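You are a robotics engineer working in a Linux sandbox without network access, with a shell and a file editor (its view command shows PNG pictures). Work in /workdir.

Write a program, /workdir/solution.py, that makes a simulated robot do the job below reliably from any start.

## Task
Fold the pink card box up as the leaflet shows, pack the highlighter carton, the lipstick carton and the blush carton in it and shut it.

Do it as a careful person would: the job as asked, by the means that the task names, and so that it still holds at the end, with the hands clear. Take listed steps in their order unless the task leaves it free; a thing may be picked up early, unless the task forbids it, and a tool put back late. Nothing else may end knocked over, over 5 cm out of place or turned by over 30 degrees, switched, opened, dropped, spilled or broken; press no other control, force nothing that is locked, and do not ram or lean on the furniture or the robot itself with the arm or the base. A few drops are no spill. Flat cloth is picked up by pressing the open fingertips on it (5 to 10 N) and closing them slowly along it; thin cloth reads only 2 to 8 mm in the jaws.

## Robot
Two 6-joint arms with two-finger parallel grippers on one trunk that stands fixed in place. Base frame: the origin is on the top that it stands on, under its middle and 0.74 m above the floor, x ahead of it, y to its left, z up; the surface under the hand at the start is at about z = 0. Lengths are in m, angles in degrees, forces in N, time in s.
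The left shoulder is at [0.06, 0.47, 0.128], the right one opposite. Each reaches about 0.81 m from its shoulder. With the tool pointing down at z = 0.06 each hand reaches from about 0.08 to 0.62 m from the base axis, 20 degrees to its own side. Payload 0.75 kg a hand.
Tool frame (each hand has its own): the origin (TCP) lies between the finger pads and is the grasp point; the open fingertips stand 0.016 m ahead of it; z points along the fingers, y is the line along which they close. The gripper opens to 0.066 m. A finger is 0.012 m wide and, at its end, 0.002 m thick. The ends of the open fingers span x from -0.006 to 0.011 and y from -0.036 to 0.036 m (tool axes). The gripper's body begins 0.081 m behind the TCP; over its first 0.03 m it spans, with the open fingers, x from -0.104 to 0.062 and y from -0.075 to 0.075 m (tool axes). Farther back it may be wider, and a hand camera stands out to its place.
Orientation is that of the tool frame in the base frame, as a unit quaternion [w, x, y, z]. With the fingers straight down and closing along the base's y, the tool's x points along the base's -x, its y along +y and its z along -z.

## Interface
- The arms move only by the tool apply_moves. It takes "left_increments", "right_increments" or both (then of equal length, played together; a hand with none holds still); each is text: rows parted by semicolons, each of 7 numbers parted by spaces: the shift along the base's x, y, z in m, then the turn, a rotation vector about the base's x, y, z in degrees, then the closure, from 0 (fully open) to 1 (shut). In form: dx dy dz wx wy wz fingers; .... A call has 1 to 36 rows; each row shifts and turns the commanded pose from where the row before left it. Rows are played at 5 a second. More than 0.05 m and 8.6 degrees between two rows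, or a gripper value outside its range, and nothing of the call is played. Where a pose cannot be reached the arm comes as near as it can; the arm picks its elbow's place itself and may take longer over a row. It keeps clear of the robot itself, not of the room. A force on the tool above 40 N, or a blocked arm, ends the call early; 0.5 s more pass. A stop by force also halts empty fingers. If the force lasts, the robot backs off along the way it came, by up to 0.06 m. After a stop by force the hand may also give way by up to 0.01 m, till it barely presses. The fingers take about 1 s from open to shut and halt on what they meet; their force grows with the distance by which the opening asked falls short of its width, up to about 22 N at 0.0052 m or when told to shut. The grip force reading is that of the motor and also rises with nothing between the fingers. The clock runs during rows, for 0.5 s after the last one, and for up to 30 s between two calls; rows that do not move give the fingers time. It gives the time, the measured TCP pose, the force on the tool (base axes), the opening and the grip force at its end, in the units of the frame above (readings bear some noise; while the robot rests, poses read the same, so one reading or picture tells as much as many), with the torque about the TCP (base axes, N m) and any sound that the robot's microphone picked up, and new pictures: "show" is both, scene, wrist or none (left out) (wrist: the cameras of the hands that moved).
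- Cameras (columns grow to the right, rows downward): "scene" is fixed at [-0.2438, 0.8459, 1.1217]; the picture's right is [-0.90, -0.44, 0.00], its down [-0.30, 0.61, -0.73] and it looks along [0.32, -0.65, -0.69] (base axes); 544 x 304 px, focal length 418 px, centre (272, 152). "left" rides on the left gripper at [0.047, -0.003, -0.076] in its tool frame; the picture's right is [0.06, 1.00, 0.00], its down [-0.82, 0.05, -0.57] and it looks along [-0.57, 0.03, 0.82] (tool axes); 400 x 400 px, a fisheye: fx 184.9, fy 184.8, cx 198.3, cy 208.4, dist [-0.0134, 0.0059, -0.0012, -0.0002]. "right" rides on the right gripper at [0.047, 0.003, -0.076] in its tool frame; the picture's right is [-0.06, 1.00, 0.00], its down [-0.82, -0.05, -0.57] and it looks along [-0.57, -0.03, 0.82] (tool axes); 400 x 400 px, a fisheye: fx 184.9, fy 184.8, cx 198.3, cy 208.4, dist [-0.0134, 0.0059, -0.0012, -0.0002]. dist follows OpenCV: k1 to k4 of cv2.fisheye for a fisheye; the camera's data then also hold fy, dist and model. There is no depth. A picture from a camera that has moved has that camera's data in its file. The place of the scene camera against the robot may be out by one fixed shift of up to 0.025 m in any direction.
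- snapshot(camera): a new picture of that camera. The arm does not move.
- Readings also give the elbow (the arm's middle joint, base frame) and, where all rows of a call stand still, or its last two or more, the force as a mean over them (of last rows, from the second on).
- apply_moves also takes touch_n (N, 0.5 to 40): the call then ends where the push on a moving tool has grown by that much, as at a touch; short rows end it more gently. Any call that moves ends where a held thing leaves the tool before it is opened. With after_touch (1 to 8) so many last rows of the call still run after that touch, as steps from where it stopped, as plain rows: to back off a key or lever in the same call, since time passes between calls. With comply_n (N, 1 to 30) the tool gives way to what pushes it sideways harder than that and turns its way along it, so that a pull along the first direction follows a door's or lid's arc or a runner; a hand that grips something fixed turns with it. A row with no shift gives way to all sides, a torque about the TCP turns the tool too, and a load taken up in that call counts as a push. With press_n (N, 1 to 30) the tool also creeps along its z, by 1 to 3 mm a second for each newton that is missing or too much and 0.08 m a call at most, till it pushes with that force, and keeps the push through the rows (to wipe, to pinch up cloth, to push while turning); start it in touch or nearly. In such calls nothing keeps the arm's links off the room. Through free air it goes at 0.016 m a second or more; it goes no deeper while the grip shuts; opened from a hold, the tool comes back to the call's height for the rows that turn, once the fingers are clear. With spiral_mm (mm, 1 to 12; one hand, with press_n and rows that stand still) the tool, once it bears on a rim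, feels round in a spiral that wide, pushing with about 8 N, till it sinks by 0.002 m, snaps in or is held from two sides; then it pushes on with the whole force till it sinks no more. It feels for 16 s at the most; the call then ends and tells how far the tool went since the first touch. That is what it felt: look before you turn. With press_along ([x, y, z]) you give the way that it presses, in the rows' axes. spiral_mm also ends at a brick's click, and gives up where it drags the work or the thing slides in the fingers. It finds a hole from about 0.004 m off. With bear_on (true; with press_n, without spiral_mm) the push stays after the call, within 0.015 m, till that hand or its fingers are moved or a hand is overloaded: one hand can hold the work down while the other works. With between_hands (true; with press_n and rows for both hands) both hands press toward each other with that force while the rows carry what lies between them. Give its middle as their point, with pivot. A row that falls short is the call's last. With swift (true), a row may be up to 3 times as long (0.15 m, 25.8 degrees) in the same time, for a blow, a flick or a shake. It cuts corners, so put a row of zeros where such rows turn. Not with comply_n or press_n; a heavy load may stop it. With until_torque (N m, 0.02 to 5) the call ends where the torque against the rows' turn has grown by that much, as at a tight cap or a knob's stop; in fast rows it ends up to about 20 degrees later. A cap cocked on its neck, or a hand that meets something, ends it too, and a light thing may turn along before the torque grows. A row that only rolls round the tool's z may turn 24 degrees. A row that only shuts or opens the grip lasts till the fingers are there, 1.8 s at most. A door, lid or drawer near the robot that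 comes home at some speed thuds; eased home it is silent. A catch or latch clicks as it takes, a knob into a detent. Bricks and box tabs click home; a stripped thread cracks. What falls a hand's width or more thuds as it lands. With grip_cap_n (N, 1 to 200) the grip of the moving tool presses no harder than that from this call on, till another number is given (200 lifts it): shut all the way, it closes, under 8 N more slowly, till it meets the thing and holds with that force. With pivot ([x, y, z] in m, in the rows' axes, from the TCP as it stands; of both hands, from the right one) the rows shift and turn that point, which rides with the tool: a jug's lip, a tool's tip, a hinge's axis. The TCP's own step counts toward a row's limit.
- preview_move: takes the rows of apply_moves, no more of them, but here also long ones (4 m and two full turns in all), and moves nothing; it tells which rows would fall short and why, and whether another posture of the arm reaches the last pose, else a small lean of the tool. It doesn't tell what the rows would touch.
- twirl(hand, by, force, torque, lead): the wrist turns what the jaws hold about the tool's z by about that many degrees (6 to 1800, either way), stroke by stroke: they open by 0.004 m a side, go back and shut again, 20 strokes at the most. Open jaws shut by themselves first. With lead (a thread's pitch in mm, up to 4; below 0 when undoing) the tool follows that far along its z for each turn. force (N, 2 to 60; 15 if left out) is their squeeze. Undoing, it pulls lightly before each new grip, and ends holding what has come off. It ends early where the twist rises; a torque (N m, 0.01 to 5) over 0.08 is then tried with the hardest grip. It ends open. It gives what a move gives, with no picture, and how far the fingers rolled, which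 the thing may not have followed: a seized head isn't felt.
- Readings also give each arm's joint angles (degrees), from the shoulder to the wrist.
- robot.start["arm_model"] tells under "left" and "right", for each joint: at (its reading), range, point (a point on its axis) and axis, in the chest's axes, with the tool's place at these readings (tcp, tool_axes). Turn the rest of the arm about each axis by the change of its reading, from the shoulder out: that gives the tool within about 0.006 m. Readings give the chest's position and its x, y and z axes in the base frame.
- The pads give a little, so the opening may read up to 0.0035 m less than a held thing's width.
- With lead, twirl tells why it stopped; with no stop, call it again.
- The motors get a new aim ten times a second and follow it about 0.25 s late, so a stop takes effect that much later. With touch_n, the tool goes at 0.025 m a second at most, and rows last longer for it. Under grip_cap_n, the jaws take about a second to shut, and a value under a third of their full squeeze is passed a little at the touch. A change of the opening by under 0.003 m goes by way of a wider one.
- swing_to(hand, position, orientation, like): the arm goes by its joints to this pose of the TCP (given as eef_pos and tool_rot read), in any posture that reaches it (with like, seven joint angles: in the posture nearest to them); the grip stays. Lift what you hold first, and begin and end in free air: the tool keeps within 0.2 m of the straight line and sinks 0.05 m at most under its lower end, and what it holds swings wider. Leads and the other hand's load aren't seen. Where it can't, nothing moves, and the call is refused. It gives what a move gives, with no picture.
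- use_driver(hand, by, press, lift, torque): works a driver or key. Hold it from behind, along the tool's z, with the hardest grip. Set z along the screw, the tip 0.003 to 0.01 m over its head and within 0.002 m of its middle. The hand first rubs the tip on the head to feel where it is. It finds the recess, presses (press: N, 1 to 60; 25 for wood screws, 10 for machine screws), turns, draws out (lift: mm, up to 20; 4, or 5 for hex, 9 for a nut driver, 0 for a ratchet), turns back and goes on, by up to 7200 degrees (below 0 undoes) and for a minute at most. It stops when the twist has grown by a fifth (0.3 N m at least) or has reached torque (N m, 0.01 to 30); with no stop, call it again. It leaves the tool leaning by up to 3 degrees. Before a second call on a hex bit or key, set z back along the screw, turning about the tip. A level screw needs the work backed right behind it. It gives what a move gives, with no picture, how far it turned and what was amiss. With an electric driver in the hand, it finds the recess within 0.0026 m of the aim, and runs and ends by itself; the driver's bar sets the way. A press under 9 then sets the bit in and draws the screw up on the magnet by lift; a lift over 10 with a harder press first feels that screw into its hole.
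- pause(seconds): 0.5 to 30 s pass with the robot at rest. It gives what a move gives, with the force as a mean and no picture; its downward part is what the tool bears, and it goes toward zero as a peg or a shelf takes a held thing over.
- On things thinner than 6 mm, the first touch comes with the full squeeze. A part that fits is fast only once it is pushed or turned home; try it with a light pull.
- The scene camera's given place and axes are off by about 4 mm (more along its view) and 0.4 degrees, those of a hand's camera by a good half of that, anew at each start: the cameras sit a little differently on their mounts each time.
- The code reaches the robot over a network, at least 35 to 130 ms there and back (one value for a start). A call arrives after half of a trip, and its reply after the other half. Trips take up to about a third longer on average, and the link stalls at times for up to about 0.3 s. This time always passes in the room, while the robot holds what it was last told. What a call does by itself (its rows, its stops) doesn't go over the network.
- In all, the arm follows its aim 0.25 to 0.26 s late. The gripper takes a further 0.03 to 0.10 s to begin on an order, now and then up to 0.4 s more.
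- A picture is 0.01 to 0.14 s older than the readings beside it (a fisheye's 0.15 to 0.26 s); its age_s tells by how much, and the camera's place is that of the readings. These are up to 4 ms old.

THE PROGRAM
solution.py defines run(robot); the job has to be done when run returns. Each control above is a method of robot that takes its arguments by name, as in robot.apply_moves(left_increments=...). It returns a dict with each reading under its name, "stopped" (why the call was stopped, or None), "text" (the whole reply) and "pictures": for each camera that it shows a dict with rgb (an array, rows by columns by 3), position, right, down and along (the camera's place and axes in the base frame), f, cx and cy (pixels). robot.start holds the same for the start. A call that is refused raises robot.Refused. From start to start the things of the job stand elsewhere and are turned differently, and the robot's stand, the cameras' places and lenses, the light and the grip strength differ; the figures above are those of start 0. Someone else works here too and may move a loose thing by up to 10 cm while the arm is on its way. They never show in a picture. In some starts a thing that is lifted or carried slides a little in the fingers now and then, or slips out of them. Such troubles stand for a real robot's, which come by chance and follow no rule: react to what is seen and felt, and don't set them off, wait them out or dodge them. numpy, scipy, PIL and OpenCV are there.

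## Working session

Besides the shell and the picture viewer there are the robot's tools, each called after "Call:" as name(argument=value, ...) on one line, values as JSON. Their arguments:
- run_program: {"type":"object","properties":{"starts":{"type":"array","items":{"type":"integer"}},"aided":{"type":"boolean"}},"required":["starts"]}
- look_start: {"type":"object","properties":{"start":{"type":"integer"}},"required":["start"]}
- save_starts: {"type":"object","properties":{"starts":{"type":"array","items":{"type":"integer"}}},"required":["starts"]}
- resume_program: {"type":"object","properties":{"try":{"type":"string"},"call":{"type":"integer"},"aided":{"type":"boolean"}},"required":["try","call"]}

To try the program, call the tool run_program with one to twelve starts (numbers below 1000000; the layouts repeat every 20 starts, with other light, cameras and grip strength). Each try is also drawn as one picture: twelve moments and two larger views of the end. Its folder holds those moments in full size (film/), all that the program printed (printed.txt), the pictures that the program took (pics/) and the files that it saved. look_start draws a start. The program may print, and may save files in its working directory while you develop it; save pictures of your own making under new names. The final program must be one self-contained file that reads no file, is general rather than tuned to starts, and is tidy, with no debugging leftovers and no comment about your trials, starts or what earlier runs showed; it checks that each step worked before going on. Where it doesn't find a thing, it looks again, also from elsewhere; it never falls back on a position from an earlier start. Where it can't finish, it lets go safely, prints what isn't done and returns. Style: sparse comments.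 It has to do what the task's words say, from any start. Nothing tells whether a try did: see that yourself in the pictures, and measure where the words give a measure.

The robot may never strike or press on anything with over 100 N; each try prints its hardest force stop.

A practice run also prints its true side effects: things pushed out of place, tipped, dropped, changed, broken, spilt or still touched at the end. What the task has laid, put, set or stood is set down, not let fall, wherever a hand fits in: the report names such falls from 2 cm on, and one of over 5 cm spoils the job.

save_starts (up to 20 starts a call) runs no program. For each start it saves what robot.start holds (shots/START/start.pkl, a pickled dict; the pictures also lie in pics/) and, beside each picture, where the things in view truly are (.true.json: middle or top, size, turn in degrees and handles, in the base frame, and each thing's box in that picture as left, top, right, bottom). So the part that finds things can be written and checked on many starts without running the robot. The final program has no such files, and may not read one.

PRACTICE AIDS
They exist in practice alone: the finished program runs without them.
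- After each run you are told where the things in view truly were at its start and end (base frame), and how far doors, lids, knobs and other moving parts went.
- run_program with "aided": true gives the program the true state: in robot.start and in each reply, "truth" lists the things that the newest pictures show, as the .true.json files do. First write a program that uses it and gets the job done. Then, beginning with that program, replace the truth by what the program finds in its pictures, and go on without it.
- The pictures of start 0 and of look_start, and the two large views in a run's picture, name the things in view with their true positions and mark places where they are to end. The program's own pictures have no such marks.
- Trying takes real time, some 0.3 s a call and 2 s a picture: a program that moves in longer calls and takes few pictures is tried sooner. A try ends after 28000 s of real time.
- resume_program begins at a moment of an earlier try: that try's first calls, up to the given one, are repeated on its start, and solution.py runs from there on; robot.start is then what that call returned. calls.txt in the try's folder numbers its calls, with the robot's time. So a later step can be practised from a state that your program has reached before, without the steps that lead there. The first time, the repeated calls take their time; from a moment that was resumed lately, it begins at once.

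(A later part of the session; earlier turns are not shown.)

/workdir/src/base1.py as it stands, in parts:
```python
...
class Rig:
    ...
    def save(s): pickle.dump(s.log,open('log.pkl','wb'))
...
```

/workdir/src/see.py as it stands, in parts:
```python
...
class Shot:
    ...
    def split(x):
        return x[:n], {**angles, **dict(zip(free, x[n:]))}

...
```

```bash
cd /workdir && wc solution.py && cat src/job.py
```

```text
 1260  7494 57825 solution.py


# ---------------------------------------------------------------- the job

# Poses of the box (x, y, yaw) at which the hands can do each fold, and a clear route for turning it between them.
FOR_SIDES, FOR_BACK_EARS, FOR_FRONT = vec(162, 9, 0), vec(255, 50, 104), vec(265, 50, 72)
FOR_FLAP, FOR_WINGS, FOR_PACKING = vec(285, -64, 95), vec(172, 12, 0), vec(240, 20, 80)
ROUTE = vec((164, 32, 18), (170, 52, 32), (190, 62, 45), (225, 55, 62))
FRONT = ("front wall", "wall top", "inner wall")
COVER = ("back wall", "lid", "flap")


def ray(out, a):
    return heading(out) * cos(a) + Z * sin(a)


def finger_toward(R, out):
    return np.sign(R[:, 1] @ heading(out))


class Job(Rig):
    def steps(self):
        return [
            ("finding the flat box", self.survey),
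            ("raising the right side", lambda: self.side("right")),
            ("raising the left side", lambda: self.side("left")),
            ("turning in the back ears", lambda: self.ears("back")),
            ("turning in the front ears", lambda: self.ears("front")),
            ("rolling over and locking the front wall", self.front),
            ("folding the lid's flap", self.flap),
            ("folding the left wing", lambda: self.wing("left")),
            ("folding the right wing", lambda: self.wing("right")),
            ("raising the back wall", self.back),
            *((f"packing the {name} carton", lambda name=name: self.pack(name)) for name in CARTONS),
            ("shutting the lid", self.shut),
        ]

    def angle(self, name):
        return self.angles.get(name, 0)

    def bring(self, station, slack, hand, x):
        if self.doubt:
            self.look(hand, x)
        for _ in range(5):
            if norm((self.box - station)[:2]) < slack and abs(self.box[2] - station[2]) < slack / 2:
                return
            (self.carry if self.angle("left side") > 70 else self.drag)(station)
            self.look(hand, x)
        raise Trouble("the box does not come to where the hands can fold it")

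    def drag(self, station):
        R = aim(0, 0, 180)
        spots = {"left": (20, 112), "right": (20, -112) if self.angle("right side") < 10 else (180, -70)}
        self.hold(8, **{hand: (at, R) for hand, at in spots.items()})
        poses = np.linspace(self.box, station, int(max(abs(station - self.box) / (5, 5, 2))) + 2)[1:]
        ways = {h: Way(vec(*self.local(arm.tip())[:2], 3), R, push=arm.push) for h, arm in self.arms.items()}
        self.play({hand: [way.seen_from(pose) for pose in poses] for hand, way in ways.items()}, rest=1, frame=ORIGIN)
        self.box = station
        for _ in range(3):
            lead = {hand: self.local(arm.tip(q=arm.goal)) - self.local(arm.tip()) for hand, arm in self.arms.items()}
            self.play({hand: [way._replace(at=way.at + lead[hand] * (1, 1, 0))] for hand, way in ways.items()})
        self.park()

    def carry(self, station):
        at, R = vec(0, 91, 32), aim(0, 0, 0)
        self.grip("left", at, R, 44)
        low, high = sorted((self.box[2], station[2]))
        between = sorted((p for p in ROUTE if low + 3 < p[2] < high - 3), key=lambda p: abs(p[2] - self.box[2]))
        for self.box in (*between, station):
            self.go("left", Way(at, R), step=12)
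        self.go("left", Way(gap=30), rest=1)
        self.park("left")

    def pry(self, hand, hinge, out, length, camera, force):
        """Lifts a flat panel by friction: one fingertip pushes on its cut edge and swings it about the hinge."""
        arm, o, R = self.arms[hand], heading(out), aim(out, 5, camera)
        finger = finger_toward(R, out)
        way, spoke = partial(Way, R=R, gap=STROKE, finger=finger), partial(ray, out)
        edge = vec(*hinge, 0) + length * o
        at = edge + 7 * o + 5 * Z
        self.go(hand, way(edge + 16 * o + 100 * Z), way(edge + 16 * o + 18 * Z, step=20), way(at, step=6), learn=0.6)
        free = arm.force[2]
        for _ in range(12):
            tip = self.local(arm.tip(finger))
            down = np.clip(tip[2] - 1, 0.7, 2.2)
            closer = np.clip((tip - edge) @ o - 2.5 - 0.6 * (tip[2] - down), -1, down) if tip[2] > 2 else 0
            at = at - down * Z - closer * o
            self.go(hand, way(at))
            if arm.force[2] > free + 2.5:
                break
        pivot, r = vec(*hinge, at[2]), length - 3
        self.go(hand, way(pivot + r * o, push=-5 * o - Z, step=3), way(push=-force * o - 2 * Z))
        for arc in ((2, 4, 6, 9, 13, 17), (22, 27, 32, 38, 44, 50)):
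            self.go(hand, *(way(pivot + r * spoke(a), push=1.5 * spoke(a + 90) - force * spoke(a)) for a in arc))
        half, low = spoke(28), spoke(15)
        eased = way(pivot + r * half, push=-0.6 * force * half, step=5)
        self.go(hand, eased, way(pivot + length * low, step=5), way(pivot + (length + 8) * low))

    def fold(self, hand, hinge, out, length, camera, top, start=13):
        """Gets a finger behind a lifted panel and folds it far enough past its place to allow for springing back."""
        o, pivot, R, r = heading(out), vec(*hinge, CARD / 2), aim(out, 6, camera), 0.75 * length
        spoke, low = partial(ray, out), min(length * sin(start) - 2, length - r)

        def way(a, at, **more):
            lean, gap = np.interp(a, (40, 110), (6, 19)), np.interp(a, (50, 130), (STROKE, 30))
            return Way(at, aim(out, lean, camera), gap, finger_toward(R, out), **more)

        def edge(a):
            return pivot + length * spoke(a) + np.interp(a, (35, 75), (low, length - r)) * R[:, 2]

        def lift(a):
            return way(a, edge(a), push=2 * spoke(a + 90) - np.interp(a, (25, 50), (5, 0)) * spoke(a))

        def face(a, force, **more):
            return way(a, pivot + r * spoke(a) - CARD / 2 * spoke(a + 90), push=force * spoke(a + 90), **more)

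        self.go(hand, way(0, edge(start) + 20 * (o + Z)), way(0, edge(start) + 14 * o + 5 * Z, step=6), learn=0.8)
        self.go(hand, way(0, edge(start) + 8 * o, step=4))
        for arc in (np.linspace(start, 50, 8), (60, 70, 80, 90)):
            self.go(hand, *map(lift, arc))
        if top < 110:
            self.go(hand, face(top, 2))
            away = r * spoke(75), r * spoke(60) + 9 * o, r * spoke(45) + 18 * o, 45 * o + 70 * Z
        else:
            for arc in (range(100, 151, 10), (160, 168)):
                self.go(hand, *(face(a, 3) for a in arc))
            self.go(hand, face(top, 5, step=2), rest=2)
            away = *(r * spoke(a) - 2 * spoke(a + 90) for a in range(160, 70, -15)), 12 * o + r * Z, 12 * o + 70 * Z
        self.go(hand, *(way(top, pivot + p) for p in away))

    def side(self, hand):
        s, name = SIGN[hand], hand + " side"
        self.bring(FOR_SIDES, 5 if hand == "right" else 9, hand, 50)
        self.hold(24, **{OTHER[hand]: ((0, -37 * s), aim(-90 * s, 18, 113 * s))})
        self.expected = {name: 88, f"{hand} back ear": -40, f"{hand} front ear": -40}
        self.pry(hand, (15, 91 * s), 90 * s, 53, 180, 21)
        self.fold(hand, (15, 91 * s), 90 * s, 53, 180, 175)
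        self.park()
        self.look(hand, 40)
        return self.angle(name) > 80

    def ear(self, hand, name):
        s, e = SIGN[name.split()[0]], np.sign(PANELS[name].hinge[0])

        def way(a):
            b = 90 - e * (90 + s * a)
            return Way(vec(62.8 * e, 91 * s, 35) + 47 * heading(b), aim(0, 0, b))

        start = self.angle(name)
        self.expected[name] = 85
        self.grip(hand, *way(start)[:2], 30)
        for arc in (np.linspace(start, max(start, 60), 17), np.linspace(max(start, 60), 168, 17)):
            self.go(hand, *map(way, arc[1:]))
        self.go(hand, *map(way, np.linspace(168, 85, 13)[1:]), Way(gap=20), Way(), Way(way(85).at + 60 * Z, step=15))

    def ears(self, end):
        hand, station, spot = {
            "back": ("left", FOR_BACK_EARS, ((-88, 0), aim(180, 15, 0))),
            "front": ("right", FOR_FRONT, ((92, 0), aim(0, 15, 180))),
        }[end]
        names = [f"{side} {end} ear" for side in HANDS]
        self.expected = {**{name: self.angle(name) for name in names}, **self.expected}
        self.bring(station, 8, hand, 0)
        self.hold(12, **{OTHER[hand]: spot})
        for name in names:
            if self.angle(name) < 74:
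                self.ear(hand, name)
        self.park()
        self.look(hand, 0)
        return min(map(self.angle, names)) > 74

    def start_front(self):
        """Breaks the front wall's crease: one hand holds that wall flat while the other tips the box up about it."""

        def way(a):
            return Way(vec(-65.5, 0, CARD / 2) + ry(-a) @ vec(90, 91, 30), aim(0, 15 - a, 180))

        self.grip("left", *way(0)[:2], 36)
        self.hold(15, right=((-95, 0), aim(180, 25, 0)))
        self.go("left", *map(way, range(3, 43, 3)), *map(way, range(37, 16, -5)))
        self.go("right", Way(), Way(vec(-98, 0, 11), step=4), Way(vec(-125, 0, 70)))
        self.go("left", *map(way, range(15, -1, -3)))
        if self.arms["left"].tip()[2] > way(0).at[2] + 7:
            raise Trouble("the box has slid in the left hand")

    def raise_front(self, y, start, length):
        pivot, below = vec(-65.5, y, CARD / 2), min(15, length * sin(start) - 4)

        def edge(a, off=0):
            return pivot + length * ray(180, a) - (off + 3) * X - below * Z

        R = aim(180, 15, 90)
        self.go("right", Way(edge(start, 24) + 20 * Z, R, 0), Way(edge(start, 16) + 5 * Z, step=6), learn=0.8)
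        self.go("right", Way(edge(start, 10), step=4))
        for arc in np.split(np.linspace(start, 90, 18), 3):
            self.go("right", *(Way(edge(a), aim(180, 19, 90), push=1.5 * X, step=10) for a in arc))

    def roll_front(self, y, lever):
        pivot, R = vec(-63, y, 54), aim(0, 0, 90)
        way = partial(Way, finger=finger_toward(R, 0))

        def rolling(a):
            at = pivot + np.interp(a, (95, 155, 180), (lever, 36.7, 39.4)) * ray(180, a)
            lean, gap = 19 * (180 - a) / 85, np.clip(a - 100, 0, 62)
            return way(at, aim(180, lean, 90), gap, push=3 * ray(180, a + 70), step=10)

        self.go("right", Way(rolling(95).at, push=3 * X, step=6))
        for arc in ((110, 125, 140), (155, 170, 180)):
            self.go("right", *map(rolling, arc))
        self.go("right", way(pivot + 40 * ray(180, 198), gap=60, push=-3 * Z, step=5))
        for arc in ((205, 212), (220, 230)):
            self.go("right", *(way(pivot + 40 * ray(180, a), gap=5 - 40 * cos(a), push=-3 * Z, step=5) for a in arc))

    def tabs_home(self):
        return self.heard.count("click") >= 2

    def lock_front(self, y):
        """Pinches the inner wall against the front wall, low down, and pushes its tabs into their slots."""
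        arm, R = self.arms["right"], aim(0, 4, 90)
        self.go("right", Way(vec(-38, y, 9), R, 32, finger_toward(R, 0), step=5))
        for z in (9, 6, 4):
            self.go("right", Way(vec(-54.5, y, z), R, 24), Way(vec(-62.5, y, z), R, 0), rest=3, grip_cap_n=200)
            if arm.opening < 9 and not self.tabs_home():
                self.go("right", Way(R=aim(0, 0, 90)), rest=2, grip_cap_n=6)
                for force in (5, 10, 15, 20):
                    if arm.force[2] < 27 and not self.tabs_home():
                        self.go("right", Way(vec(-62.5, y, 8), push=-force * Z))
                self.go("right", Way(vec(-62.5, y, 11)), rest=1)
            if self.tabs_home():
                break
        self.go("right", Way(gap=30), rest=1, grip_cap_n=200)

    def front(self):
        self.bring(FOR_FRONT, 8, "right", 0)
        if self.angle("front wall") <= 82:
            self.heard = ""
        elif self.tabs_home():
            return True
        self.expected = dict(zip(FRONT, (90, 84, 96)))
        curled = sum(map(self.angle, FRONT)) > 95
        name, length, lever = ("front wall", 52, 8) if curled else ("inner wall", 105, 30)
        edge = on_panel(name, (-65.5 - length, 0, 0), self.angles)
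        start = bearing((-65.5 - edge[0], edge[2]))
        if start < 14:
            self.start_front()
        else:
            self.grip("left", vec(25, 91, 31), aim(0, 15, 180), 36)
        # With the side held upright, the ears stop the front wall and the next crease takes the bend.
        self.go("left", Way(push=-6 * Z))
        self.raise_front(-22, np.clip(start, 15, 80), length)
        self.roll_front(-22, lever)
        self.lock_front(-22)
        self.let_go()
        self.look("right", 0)
        return self.tabs_home() and self.angle("front wall") > 82

    def flap(self):
        self.bring(FOR_FLAP, 6, "left", 120)
        self.hold(26, right=((139, 25), aim(180, 22, 14)))
        self.expected = {"flap": 48}
        self.pry("left", (240.7, 35), 0, 45, 90, 25)
        # The flap keeps some spring: that is what holds the lid shut.
        self.fold("left", (240.7, 35), 0, 45, 90, 100)
        self.park()
        self.look("left", 150, lean=0)
        return self.angle("flap") > 36

    def wing(self, hand):
        s, name = SIGN[hand], hand + " wing"
        self.bring(FOR_WINGS, 7, hand, 110)
        self.hold(24, **{OTHER[hand]: ((185, -38 * s), aim(-90 * s, 18, 115 * s))})
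        self.expected = {name: 92}
        self.pry(hand, (200, 87.2 * s), 90 * s, 45.2, 180, 21)
        self.fold(hand, (200, 87.2 * s), 90 * s, 45.2, 180, 171)
        self.park()
        self.look(hand, 110)
        return self.angle(name) > 85

    def lift_lid(self):
        """Breaks the back wall's crease by lifting the lid at its left wing."""

        def way(a):
            return Way(on_panel("lid", (203, 86.3, 24), {"back wall": 1.1 * a, "lid": -0.1 * a}), aim(0, 15 - a, 0))

        self.grip("left", *way(0)[:2], 30, 70)
        self.go("left", *map(way, np.linspace(0, 55, 15)[1:]))
        at, R = way(20)[:2]
        self.go("left", *map(way, np.linspace(55, 20, 8)[1:]), Way(gap=24), Way(), Way(at - 70 * R[:, 2], step=15))

    def behind_lid(self, wall, lid, off=0, above=0, **more):
        edge, a = on_panel("lid", (240.7, 48, 0), {"back wall": wall, "lid": lid}), wall + lid
        at = edge - np.interp(a, (50, 85), (14, 20)) * ray(0, max(90, a)) + vec(off + 1.5, 0, above)
        return Way(at, aim(0, np.interp(a, (90, 130), (21, 30)), np.interp(a, (20, 70), (297, 270))), 0, **more)

    def raise_lid(self, wall, lid):
        high = self.behind_lid(wall, lid, 30, 75)
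        self.go("left", high._replace(at=vec(*high.at[:2], max(170, self.headroom))), high, learn=0.3)
        self.go("left", self.behind_lid(wall, lid, 30, step=15))
        for arc in np.split(np.linspace(wall, 90, 16), 2):
            self.go("left", *(self.behind_lid(a, lid, push=-0.7 * X, step=12) for a in arc))

    def back(self):
        self.bring(FOR_PACKING, 8, "left", 90)
        self.hold(15, right=((8, -45), aim(180, 20, 14)))
        self.expected = {"back wall": 31, "lid": 0}
        self.lift_lid()
        self.raise_lid(18, 0)
        lowering = [self.behind_lid(a, 0) for a in range(82, 29, -8)]
        self.go("left", *lowering, self.behind_lid(34, 0, 25), self.behind_lid(34, 0, 25, 85))
        self.park()
        self.look("left", 50)
        return self.angle("back wall") > 22

    def find_carton(self, name):
        carton, unlettered = CARTONS[name], []
        for x, y in ((190, -280), (60, -280), (330, -280), (200, -150), (250, 0), (200, -360)):
            contrast, pose = spot_carton(self.shoot("right", vec(x, y, 0), 270, 0, 0, 270), carton, (x, y))
            for _ in range(3):
                if contrast < 0.3:
                    break
                spot = vec(*pose[:2], 0)
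                home = bearing(shoulder("right") - spot)
                if all(abs(self.local(spot)[:2]) < (18, 90)):
                    home = self.box[2] + carton.period
                shot = self.shoot("right", spot, 200, 0, 0, wrap(pose[2], carton.period, home))
                contrast, pose = spot_carton(shot, carton, pose)
                sharpness, pose = measure_carton(shot, carton, pose)
                if sharpness > carton.edge and norm((pose - spot)[:2]) < 22:
                    pose[2] = wrap(pose[2], carton.period, home)
                    ink = lettering(shot, carton, pose) / carton.ink
                    if ink > 1:
                        return pose
                    unlettered.append((sharpness * (1 + ink), *pose))
                    break
        if not unlettered:
            raise Trouble(f"the {name} carton is not to be seen")
        return vec(*max(unlettered)[1:])

    def pick(self, name, pose, tilt):
        """Takes a carton; gives where it lay and how far the fingertips are above its underside."""
        carton, arm, R = CARTONS[name], self.arms["right"], aim(180, tilt, 0)
        self.go("right", Way(75 * Z, R, STROKE), Way(46 * Z), rest=4, frame=pose, learn=0.8, show="wrist")
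        sharpness, seen = measure_carton(Shot(arm, self.reply), carton, pose)
        if sharpness > 0.3 and norm((seen - pose)[:2]) < 25:
            pose = seen
        elif sharpness < 0.13 or norm((seen - pose)[:2]) > 8:
            raise Trouble(f"the {name} carton seems to have been moved")
        self.go("right", Way(46 * Z, R, min(STROKE, carton.width + 22)), frame=pose)
        floor = self.feel_down("right", (BOARD + 6) * Z, -1, pose)
        if floor > BOARD + 10:
            raise Trouble(f"the fingers do not get down beside the {name} carton")
        self.go("right", Way((floor + 3) * Z), Way(gap=0), rest=1, frame=pose)
        if not -5 < arm.opening - carton.width < 0.5:
            raise Trouble(f"the {name} carton is not in the hand")
        arm.holds = True
        return pose, arm.tip()[2] - floor

    def set_down(self, name, at, frame):
        arm = self.arms["right"]
        for above in (60, 42, 28):
            self.go("right", Way(at + above * Z, step=10), frame=frame, learn=0.5)
            if arm.tip()[2] > at[2] + above + 11:
                raise Trouble(f"the {name} carton does not go down")
        if self.feel_down("right", at + 6 * Z, at[2] - 1 - BOARD, frame) > at[2] + 8:
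            # It has slid or turned in the fingers; a light grip lets it settle flat.
            self.go("right", Way(), Way(at + 2 * Z, step=2), rest=3, frame=frame, grip_cap_n=4)
        self.go("right", Way(gap=min(STROKE, CARTONS[name].width + 12)), rest=1, grip_cap_n=200)

    def in_place(self, name):
        carton, shot = CARTONS[name], self.look("right", 0)
        place = vec(1.6, carton.place, 0)
        sharpness, pose = measure_carton(shot, carton, (*to_base(place, self.box)[:2], self.box[2]))
        return sharpness > 0.15 and all(abs(self.local(pose) - place)[:2] < (12, 8))

    def pack(self, name):
        carton = CARTONS[name]
        self.bring(FOR_PACKING, 25, "left", 50)
        pose = self.find_carton(name)
        # Close to its own shoulder the hand has room only if it leans away.
        leaning = {tilt: Way(vec(-4, 0, 2), aim(180, tilt, 0)).seen_from(pose) for tilt in (0, 6, 12, 18)}
        tilt = next((tilt for tilt, way in leaning.items() if self.can_go("right", way)), 24)
        pose, height = self.pick(name, pose, tilt)
        place, camera = vec(1.6, carton.place, CARD + height), carton.period * np.sign(carton.place)
        aloft = Way((81 + height) * Z, aim(180, tilt, 0), step=20)
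        try:
            self.go("right", Way(30 * Z, step=10), aloft, frame=pose)
            self.approach({"right": [Way(place + 79 * Z, aim(camera + 180, tilt, camera))]})
            self.set_down(name, place, self.box)
        except Slip:
            raise
        except Trouble:
            self.go("right", *self.rise("right"), aloft.seen_from(pose), frame=ORIGIN)
            self.set_down(name, (BOARD + height) * Z, pose)
            raise
        return self.in_place(name)

    def tuck_lid(self, start):
        arm, rear = self.arms["left"], finger_toward(aim(0, 0, 270), 0)

        def outside(name, x, lid, flap, wall):
            R, p = frames(dict(zip(COVER, (wall, lid + 90 - wall, flap))))[name]
            return R @ vec(x, 48, 0) + p, R[:, 2]

        def on_lid(lid, tilt, gap, x, force=1, wall=90, step=None):
            at, inward = outside("lid", x, lid, 0, wall)
            return Way(at, aim(0, tilt, 270), gap, rear, force * inward, step)

        def on_flap(lid, flap, tilt, gap=52, wall=86):
            at, inward = outside("flap", 266, lid, flap, wall)
            return Way(at, aim(0, tilt, 270), gap, -rear, (flap - 40) / 18 * inward, 6)

        self.go("left", *(self.behind_lid(90, a, push=-ray(0, a)) for a in np.linspace(start, 42, 9)))
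        # The front finger curls the flap in while the rear one stays on the lid.
        curl = (42, 49, 16, 44, 89), (46, 60, 11, 46, 88), (50, 72, 2, 50), (55, 85, -5), (60, 96, -10)
        for way in (
            on_lid(42, 30, 44, 220),
            *(on_flap(*stage) for stage in curl),
            *(on_flap(*stage, -12) for stage in ((63, 103), (68, 108), (73, 110))),
            on_lid(76, -6, 60, 193, wall=86),
            on_lid(77, 0, STROKE, 193, wall=86),
            *(on_lid(a, 4, STROKE, 193, 4, 88, 3) for a in (80, 84, 87, 88.5)),
        ):
            self.go("left", way)
            if arm.tip(way.finger)[2] > way.at[2] + 16:
                raise Trouble("the lid does not go down")

    def shut(self):
        self.bring(FOR_PACKING, 12, "left", 50)
        at = vec(-65, -57, 56)
        self.approach({"right": [Way(at + 60 * Z, aim(180, 35, 0), 44), Way(at + 25 * Z)]})
        self.go("right", Way(at + 10 * Z), Way(at, step=4), Way(push=-14 * Z))
        wall, lid = self.angle("back wall"), min(self.angle("lid"), 42)
        self.expected, self.headroom = {"back wall": 88, "lid": 93}, 225
        self.angles.update({"back wall": 50, "lid": 48})
        self.raise_lid(wall, lid)
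        self.tuck_lid(lid)
        self.park("left")
        self.park()
        self.look("left", 0, lean=30)
        return self.angle("back wall") > 80 and self.angle("back wall") + self.angle("lid") > 174

    def attempt(self, name, step):
        for _ in range(4):
            try:
                if step():
                    return True
            except Trouble as trouble:
                print(f"While {name}: {trouble}")
                self.doubt = True
                self.let_go()
        return False


def run(robot):
    job = Job(robot)
    steps = job.steps()
    while steps and job.attempt(*steps[0]):
        del steps[0]
    print("Not done: " + "; ".join(name for name, _ in steps) if steps else "The box is folded, packed and shut.")
```

```bash
cd /workdir && cat py && ls && for s in 300 301 302 303 304 305 306 307 308 309 310 311; do echo $s $(ls runs/049_start$s/pics/*.png | tail -4 | xargs -n1 basename); cat runs/049_start$s/printed.txt; done
```

```text
#!/bin/bash
PYTHONPATH=/workdir/tools:$PYTHONPATH exec python3 "$@"
exp
keep
mk
mk_old
pa
pics
pr
ps
py
runs
shots
solution.py
src
start0
tools
v
300 417_right.png 428_right.png 430_right.png 456_left.png
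The box is folded, packed and shut.
301 387_right.png 397_right.png 399_right.png 425_left.png
While packing the lipstick carton: the lipstick carton seems to have been moved
The box is folded, packed and shut.
302 378_right.png 387_right.png 390_right.png 416_left.png
The box is folded, packed and shut.
303 400_right.png 409_right.png 411_right.png 437_left.png
While packing the highlighter carton: stopped in row 5 (right hand): the held thing left the tool; the commanded pose is now the measured one
The box is folded, packed and shut.
304 377_right.png 389_right.png 391_right.png 417_left.png
The box is folded, packed and shut.
305 381_right.png 393_right.png 395_right.png 421_left.png
The box is folded, packed and shut.
306 377_right.png 389_right.png 391_right.png 417_left.png
The box is folded, packed and shut.
307 377_right.png 387_right.png 389_right.png 415_left.png
The box is folded, packed and shut.
308 375_right.png 387_right.png 389_right.png 415_left.png
The box is folded, packed and shut.
309 436_right.png 447_right.png 449_right.png 475_left.png
The box is folded, packed and shut.
310 402_right.png 413_right.png 415_right.png 442_left.png
The box is folded, packed and shut.
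311 393_right.png 404_right.png 406_right.png 433_left.png
The box is folded, packed and shut.
```

```bash
cd /workdir && cat > tools/endsheet.py <<'E'
import sys, glob, re
from PIL import Image, ImageDraw
run=sys.argv[1]
ds=sorted(glob.glob(f'runs/{run}_start*'))
for kind,suffix in (('packed','right'),('shut','left')):
    W=Image.new('RGB',(1600,400*((len(ds)+3)//4)))
    for i,d in enumerate(ds):
        f=sorted(glob.glob(d+f'/pics/*_{suffix}.png'))[-1]
        im=Image.open(f).convert('RGB')
        im=im.crop((80,80,320,320)).resize((400,400),Image.LANCZOS)
        ImageDraw.Draw(im).text((4,4),d.split('_')[-1],fill=(255,255,0))
        W.paste(im,(400*(i%4),400*(i//4)))
    W.save(f'v/{run}_{kind}.png')
E
./py tools/endsheet.py 049
```

```text
(no output)
```

View /workdir/v/049_packed.png

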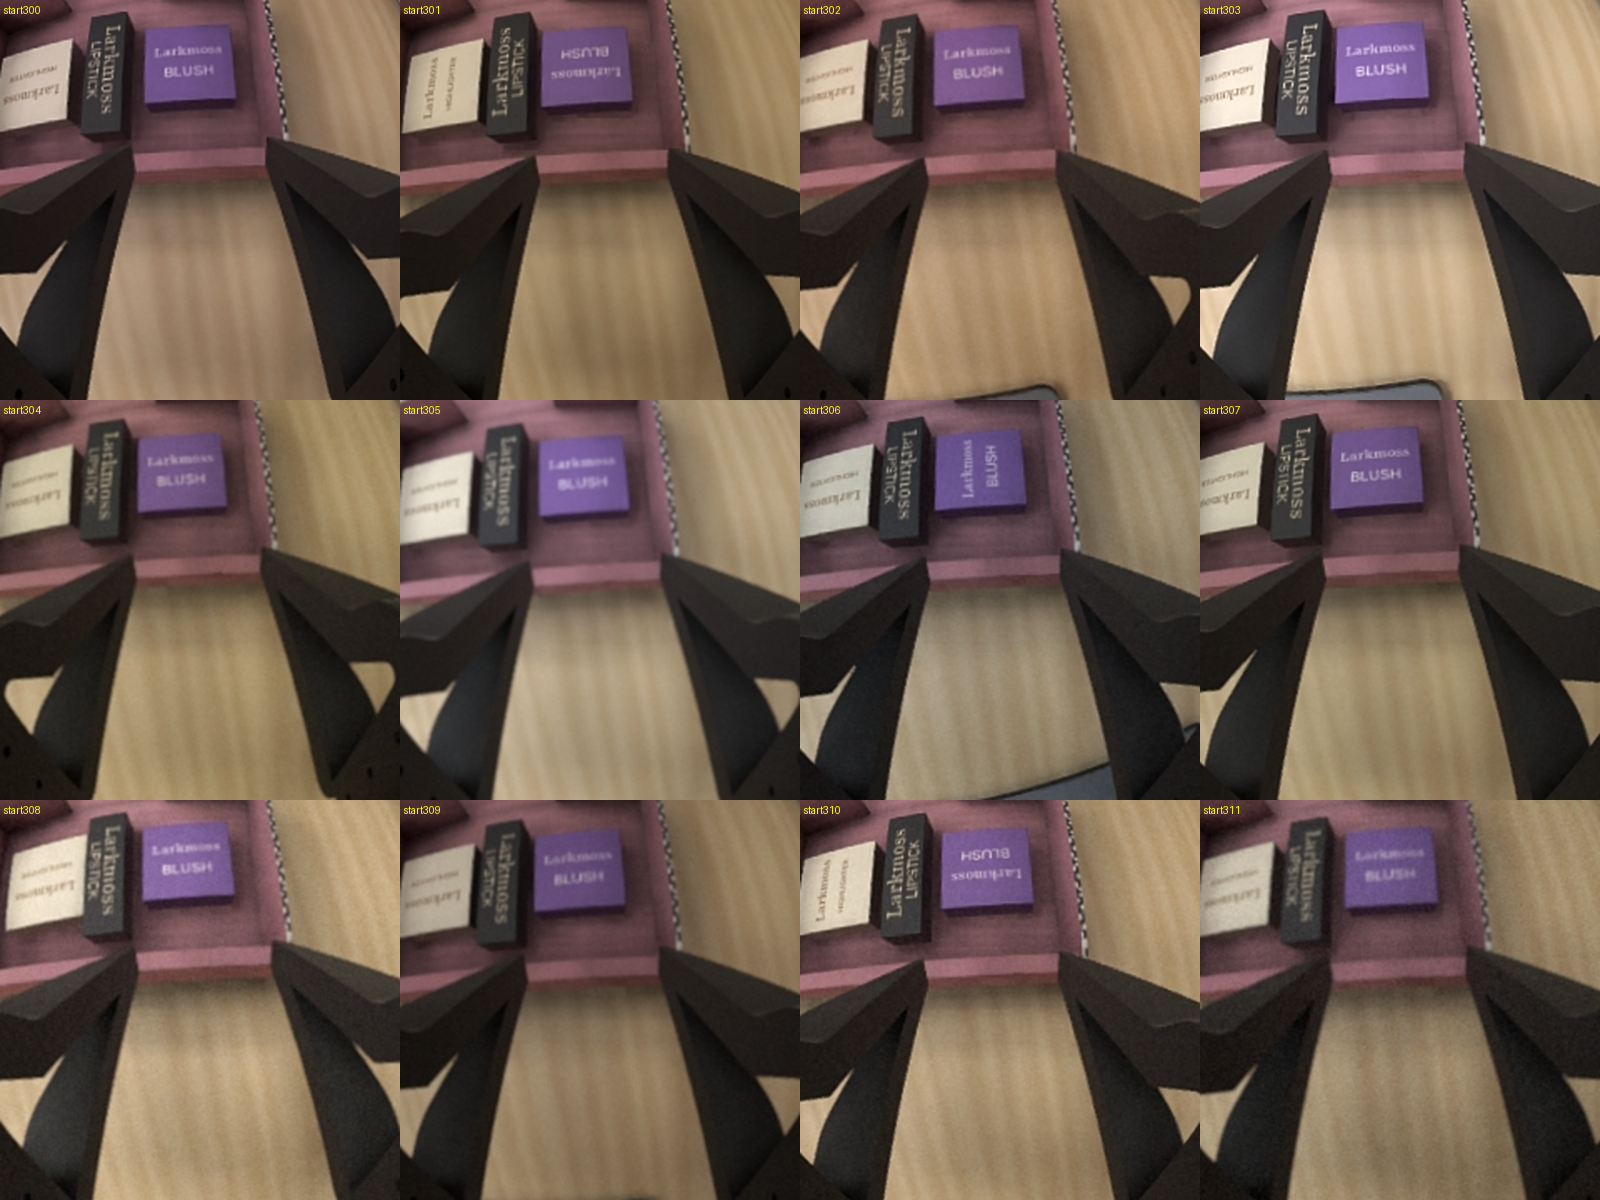

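View /workdir/v/049_shut.png

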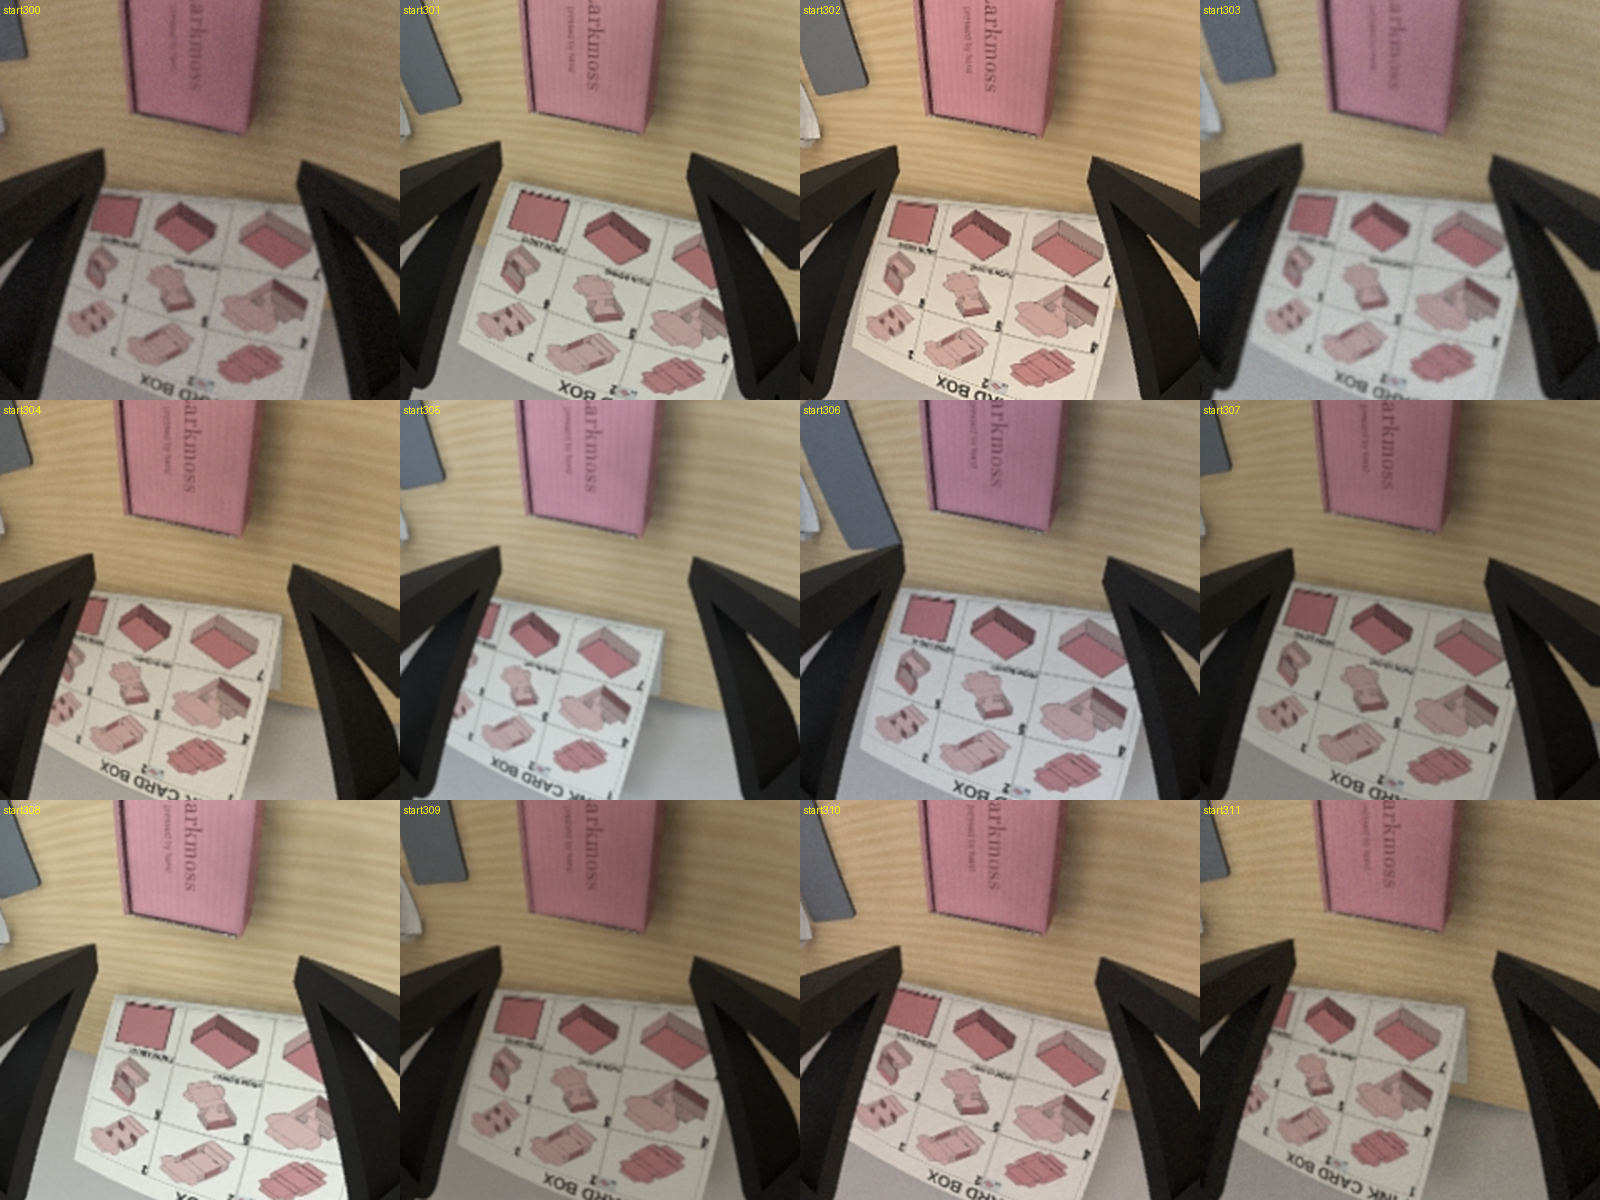

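Call:
run_program(starts=[312,313,314,315,316,317,318,319,7432,15517,60838,90119])

```text
start 312: the program ran to its end; ended at 972 s after 382 calls; force stops 0; side effects: none; picture: runs/050_start312/film.png
truly, at the start (base frame, m): pink card box middle [0.168, -0.041, 0.001], turned -66.0 degrees; highlighter carton middle [0.028, -0.312, 0.017], turned -84.0 degrees; pink card box inside top [0.17, -0.04, 0.003], turned -66.0 degrees; lipstick carton middle [0.116, -0.311, 0.019], turned -95.0 degrees; blush carton middle [0.204, -0.311, 0.017], turned -98.0 degrees; white wash cloth middle [0.305, -0.492, 0.019], its own corners [[0.377, -0.445, 0.003], [0.37, -0.555, 0.003], [0.236, -0.451, 0.003], [0.378, -0.417, 0.013]], 36% lying open; narrow work board middle [0.116, -0.311, 0.004], turned -90.0 degrees; pink card box right side middle [0.215, -0.149, 0.001], turned to -0.0 degrees (shut 90.0, open 0.0); pink card box right front ear middle [0.131, -0.185, 0.001], turned to -0.0 degrees (shut 90.0, open 0.0); pink card box right back ear middle [0.299, -0.112, 0.001], turned to 0.0 degrees (shut 90.0, open 0.0); white tray middle [0.125, -0.712, 0.018], turned -90.0 degrees; lilac tray middle [0.44, -0.755, 0.018], turned -90.0 degrees; pink card box left lid wing middle [0.293, 0.13, 0.001], turned to 0.0 degrees (shut 90.0, open 0.0)
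truly, at the end (base frame, m): pink card box inside top [0.243, 0.026, 0.003], turned -10.0 degrees; narrow work board middle [0.116, -0.311, 0.004], turned -90.0 degrees; pink card box back wall middle [0.255, 0.091, 0.028], turned to 87.7 degrees (shut 90.0, open 0.0); white wash cloth middle [0.305, -0.492, 0.019], its own corners [[0.377, -0.445, 0.003], [0.37, -0.555, 0.003], [0.236, -0.451, 0.003], [0.378, -0.417, 0.013]], 36% lying open; pink card box wall top middle [0.232, -0.037, 0.054], turned to 83.5 degrees (shut 90.0, open 0.0); pink card box lid middle [0.244, 0.031, 0.053], turned to 92.8 degrees (shut 90.0, open 0.0); pink card box front wall middle [0.232, -0.04, 0.028], turned to 89.5 degrees (shut 90.0, open 0.0); pink card box inner wall middle [0.233, -0.034, 0.029], turned to 95.7 degrees (shut 90.0, open 0.0); pink card box lid flap middle [0.234, -0.03, 0.031], turned to 87.0 degrees (shut 90.0, open 0.0); pink card box left lid wing middle [0.158, 0.043, 0.034], turned to 89.3 degrees (shut 90.0, open 0.0); pink card box left side middle [0.153, 0.041, 0.028], turned to 90.2 degrees (shut 90.0, open 0.0); pink card box right side middle [0.333, 0.009, 0.028], turned to 89.5 degrees (shut 90.0, open 0.0); box leaflet middle [0.605, -0.036, 0.133], turned -92.0 degrees
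truly, parts that move: pink card box right side turns from 90 (shut) to 0 (open) degrees: -0 at the start, -0 to 163.2 on the way, 89.5 at the end; pink card box right front ear turns from 90 (shut) to 0 (open) degrees: -0 at the start, -79.2 to 162.8 on the way, 89.6 at the end; pink card box right back ear turns from 90 (shut) to 0 (open) degrees: 0 at the start, -80.4 to 161.6 on the way, 89.5 at the end; pink card box left lid wing turns from 90 (shut) to 0 (open) degrees: 0 at the start, 0 to 170.6 on the way, 89.3 at the end; pink card box right lid wing turns from 90 (shut) to 0 (open) degrees: 0 at the start, 0 to 172 on the way, 90 at the end; pink card box front wall turns from 90 (shut) to 0 (open) degrees: -0 at the start, -0.1 to 90.5 on the way, 89.5 at the end; pink card box back wall turns from 90 (shut) to 0 (open) degrees: -0 at the start, -1.2 to 87.7 on the way, 87.7 at the end; pink card box wall top turns from 90 (shut) to 0 (open) degrees: -0 at the start, -0 to 98.4 on the way, 83.5 at the end
The box is folded, packed and shut.

start 313: the program ran to its end; ended at 948 s after 368 calls; force stops 0; side effects: none; picture: runs/050_start313/film.png
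truly, at the start (base frame, m): pink card box middle [0.19, -0.024, 0.001], turned -108.0 degrees; highlighter carton middle [0.206, -0.323, 0.017], turned -86.0 degrees; pink card box inside top [0.191, -0.024, 0.003], turned -108.0 degrees; lipstick carton middle [0.294, -0.326, 0.019], turned -97.0 degrees; blush carton middle [0.382, -0.33, 0.017], turned -100.0 degrees; white wash cloth middle [0.305, -0.492, 0.019], its own corners [[0.378, -0.444, 0.003], [0.371, -0.555, 0.003], [0.236, -0.451, 0.003], [0.378, -0.417, 0.013]], 36% lying open; narrow work board middle [0.294, -0.326, 0.004], turned -92.0 degrees; pink card box right lid wing middle [0.329, -0.183, 0.001], turned to 0.0 degrees (shut 90.0, open 0.0); lilac tray middle [0.44, -0.755, 0.018], turned -90.0 degrees; pink card box right back ear middle [0.239, -0.164, 0.001], turned to 0.0 degrees (shut 90.0, open 0.0); white tray middle [0.125, -0.712, 0.018], turned -90.0 degrees
truly, at the end (base frame, m): pink card box inside top [0.243, 0.02, 0.003], turned -10.0 degrees; narrow work board middle [0.294, -0.326, 0.004], turned -92.0 degrees; pink card box back wall middle [0.254, 0.085, 0.028], turned to 87.6 degrees (shut 90.0, open 0.0); white wash cloth middle [0.305, -0.492, 0.019], its own corners [[0.378, -0.444, 0.003], [0.371, -0.555, 0.003], [0.236, -0.451, 0.003], [0.378, -0.417, 0.013]], 36% lying open; pink card box wall top middle [0.232, -0.043, 0.054], turned to 83.9 degrees (shut 90.0, open 0.0); pink card box lid middle [0.244, 0.025, 0.055], turned to 91.4 degrees (shut 90.0, open 0.0); pink card box front wall middle [0.231, -0.046, 0.028], turned to 89.5 degrees (shut 90.0, open 0.0); pink card box lid flap middle [0.233, -0.036, 0.034], turned to 88.3 degrees (shut 90.0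, open 0.0); pink card box inner wall middle [0.232, -0.04, 0.029], turned to 95.3 degrees (shut 90.0, open 0.0); pink card box left lid wing middle [0.157, 0.037, 0.035], turned to 89.3 degrees (shut 90.0, open 0.0); pink card box left side middle [0.153, 0.035, 0.028], turned to 89.7 degrees (shut 90.0, open 0.0); pink card box right side middle [0.333, 0.003, 0.028], turned to 89.2 degrees (shut 90.0, open 0.0); box leaflet middle [0.582, -0.014, 0.133], turned -87.0 degrees
truly, parts that move: pink card box right lid wing turns from 90 (shut) to 0 (open) degrees: 0 at the start, 0 to 170.1 on the way, 89.3 at the end; pink card box right back ear turns from 90 (shut) to 0 (open) degrees: 0 at the start, -80.4 to 162.1 on the way, 89.4 at the end; pink card box right side turns from 90 (shut) to 0 (open) degrees: -0 at the start, -0 to 163.3 on the way, 89.2 at the end; pink card box lid turns from 90 (shut) to 0 (open) degrees: -0 at the start, -4.1 to 91.4 on the way, 91.4 at the end; pink card box back wall turns from 90 (shut) to 0 (open) degrees: -0 at the start, -1.2 to 87.6 on the way, 87.6 at the end; pink card box lid flap turns from 90 (shut) to 0 (open) degrees: 0 at the start, 0 to 102.4 on the way, 88.3 at the end; pink card box right front ear turns from 90 (shut) to 0 (open) degrees: -0 at the start, -79.2 to 162.6 on the way, 89.6 at the end; pink card box front wall turns from 90 (shut) to 0 (open) degrees: -0 at the start, -0.1 to 90.5 on the way, 89.5 at the end
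The box is folded, packed and shut.

start 314: the program ran to its end; ended at 1122 s after 444 calls; force stops 0; side effects: none; picture: runs/050_start314/film.png
truly, at the start (base frame, m): pink card box middle [0.155, 0.01, 0.001], turned -113.0 degrees; highlighter carton middle [0.027, -0.253, 0.017], turned -83.0 degrees; pink card box inside top [0.156, 0.009, 0.003], turned -113.0 degrees; lipstick carton middle [0.115, -0.252, 0.019], turned -94.0 degrees; blush carton middle [0.203, -0.25, 0.017], turned -97.0 degrees; white wash cloth middle [0.305, -0.442, 0.019], its own corners [[0.378, -0.394, 0.003], [0.371, -0.505, 0.003], [0.236, -0.401, 0.003], [0.378, -0.367, 0.013]], 36% lying open; narrow work board middle [0.115, -0.252, 0.004], turned -89.0 degrees; pink card box right lid wing middle [0.28, -0.161, 0.001], turned to 0.0 degrees (shut 90.0, open 0.0); pink card box right back ear middle [0.192, -0.134, 0.001], turned to 0.0 degrees (shut 90.0, open 0.0); white tray middle [0.125, -0.662, 0.018], turned -90.0 degrees; pink card box lid flap middle [0.396, -0.095, 0.001], turned to 0.0 degrees (shut 90.0, open 0.0); pink card box left side middle [0.202, 0.118, 0.001], turned to -0.0 degrees (shut 90.0, open 0.0)
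truly, at the end (base frame, m): pink card box inside top [0.242, 0.028, 0.003], turned -9.0 degrees; white wash cloth middle [0.305, -0.442, 0.019], its own corners [[0.378, -0.394, 0.003], [0.371, -0.505, 0.003], [0.236, -0.401, 0.003], [0.378, -0.367, 0.013]], 36% lying open; narrow work board middle [0.115, -0.251, 0.004], turned -89.0 degrees; pink card box back wall middle [0.252, 0.093, 0.028], turned to 87.7 degrees (shut 90.0, open 0.0); pink card box wall top middle [0.232, -0.035, 0.054], turned to 83.5 degrees (shut 90.0, open 0.0); pink card box lid middle [0.243, 0.033, 0.053], turned to 92.8 degrees (shut 90.0, open 0.0); pink card box front wall middle [0.231, -0.038, 0.028], turned to 89.5 degrees (shut 90.0, open 0.0); pink card box inner wall middle [0.232, -0.032, 0.029], turned to 95.7 degrees (shut 90.0, open 0.0); pink card box lid flap middle [0.233, -0.028, 0.031], turned to 87.0 degrees (shut 90.0, open 0.0); pink card box left lid wing middle [0.156, 0.044, 0.034], turned to 89.7 degrees (shut 90.0, open 0.0); pink card box left side middle [0.152, 0.042, 0.028], turned to 89.9 degrees (shut 90.0, open 0.0); pink card box right side middle [0.332, 0.012, 0.028], turned to 89.4 degrees (shut 90.0, open 0.0); box leaflet middle [0.597, 0.027, 0.133], turned -88.0 degrees
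truly, parts that move: pink card box right lid wing turns from 90 (shut) to 0 (open) degrees: 0 at the start, 0 to 172 on the way, 91.1 at the end; pink card box right back ear turns from 90 (shut) to 0 (open) degrees: 0 at the start, -80.4 to 162.9 on the way, 89.5 at the end; pink card box lid flap turns from 90 (shut) to 0 (open) degrees: 0 at the start, 0 to 105.3 on the way, 87 at the end; pink card box left side turns from 90 (shut) to 0 (open) degrees: -0 at the start, -0 to 163.3 on the way, 89.9 at the end; pink card box lid turns from 90 (shut) to 0 (open) degrees: -0 at the start, -5.3 to 92.8 on the way, 92.8 at the end; pink card box right side turns from 90 (shut) to 0 (open) degrees: -0 at the start, -0 to 163.3 on the way, 89.4 at the end; pink card box back wall turns from 90 (shut) to 0 (open) degrees: -0 at the start, -1.3 to 87.7 on the way, 87.7 at the end; pink card box left lid wing turns from 90 (shut) to 0 (open) degrees: 0 at the start, 0 to 172 on the way, 89.7 at the end
While packing the blush carton: the blush carton seems to have been moved
The box is folded, packed and shut.

start 315: the program ran to its end; ended at 1014 s after 410 calls; force stops 0; side effects: none; picture: runs/050_start315/film.png
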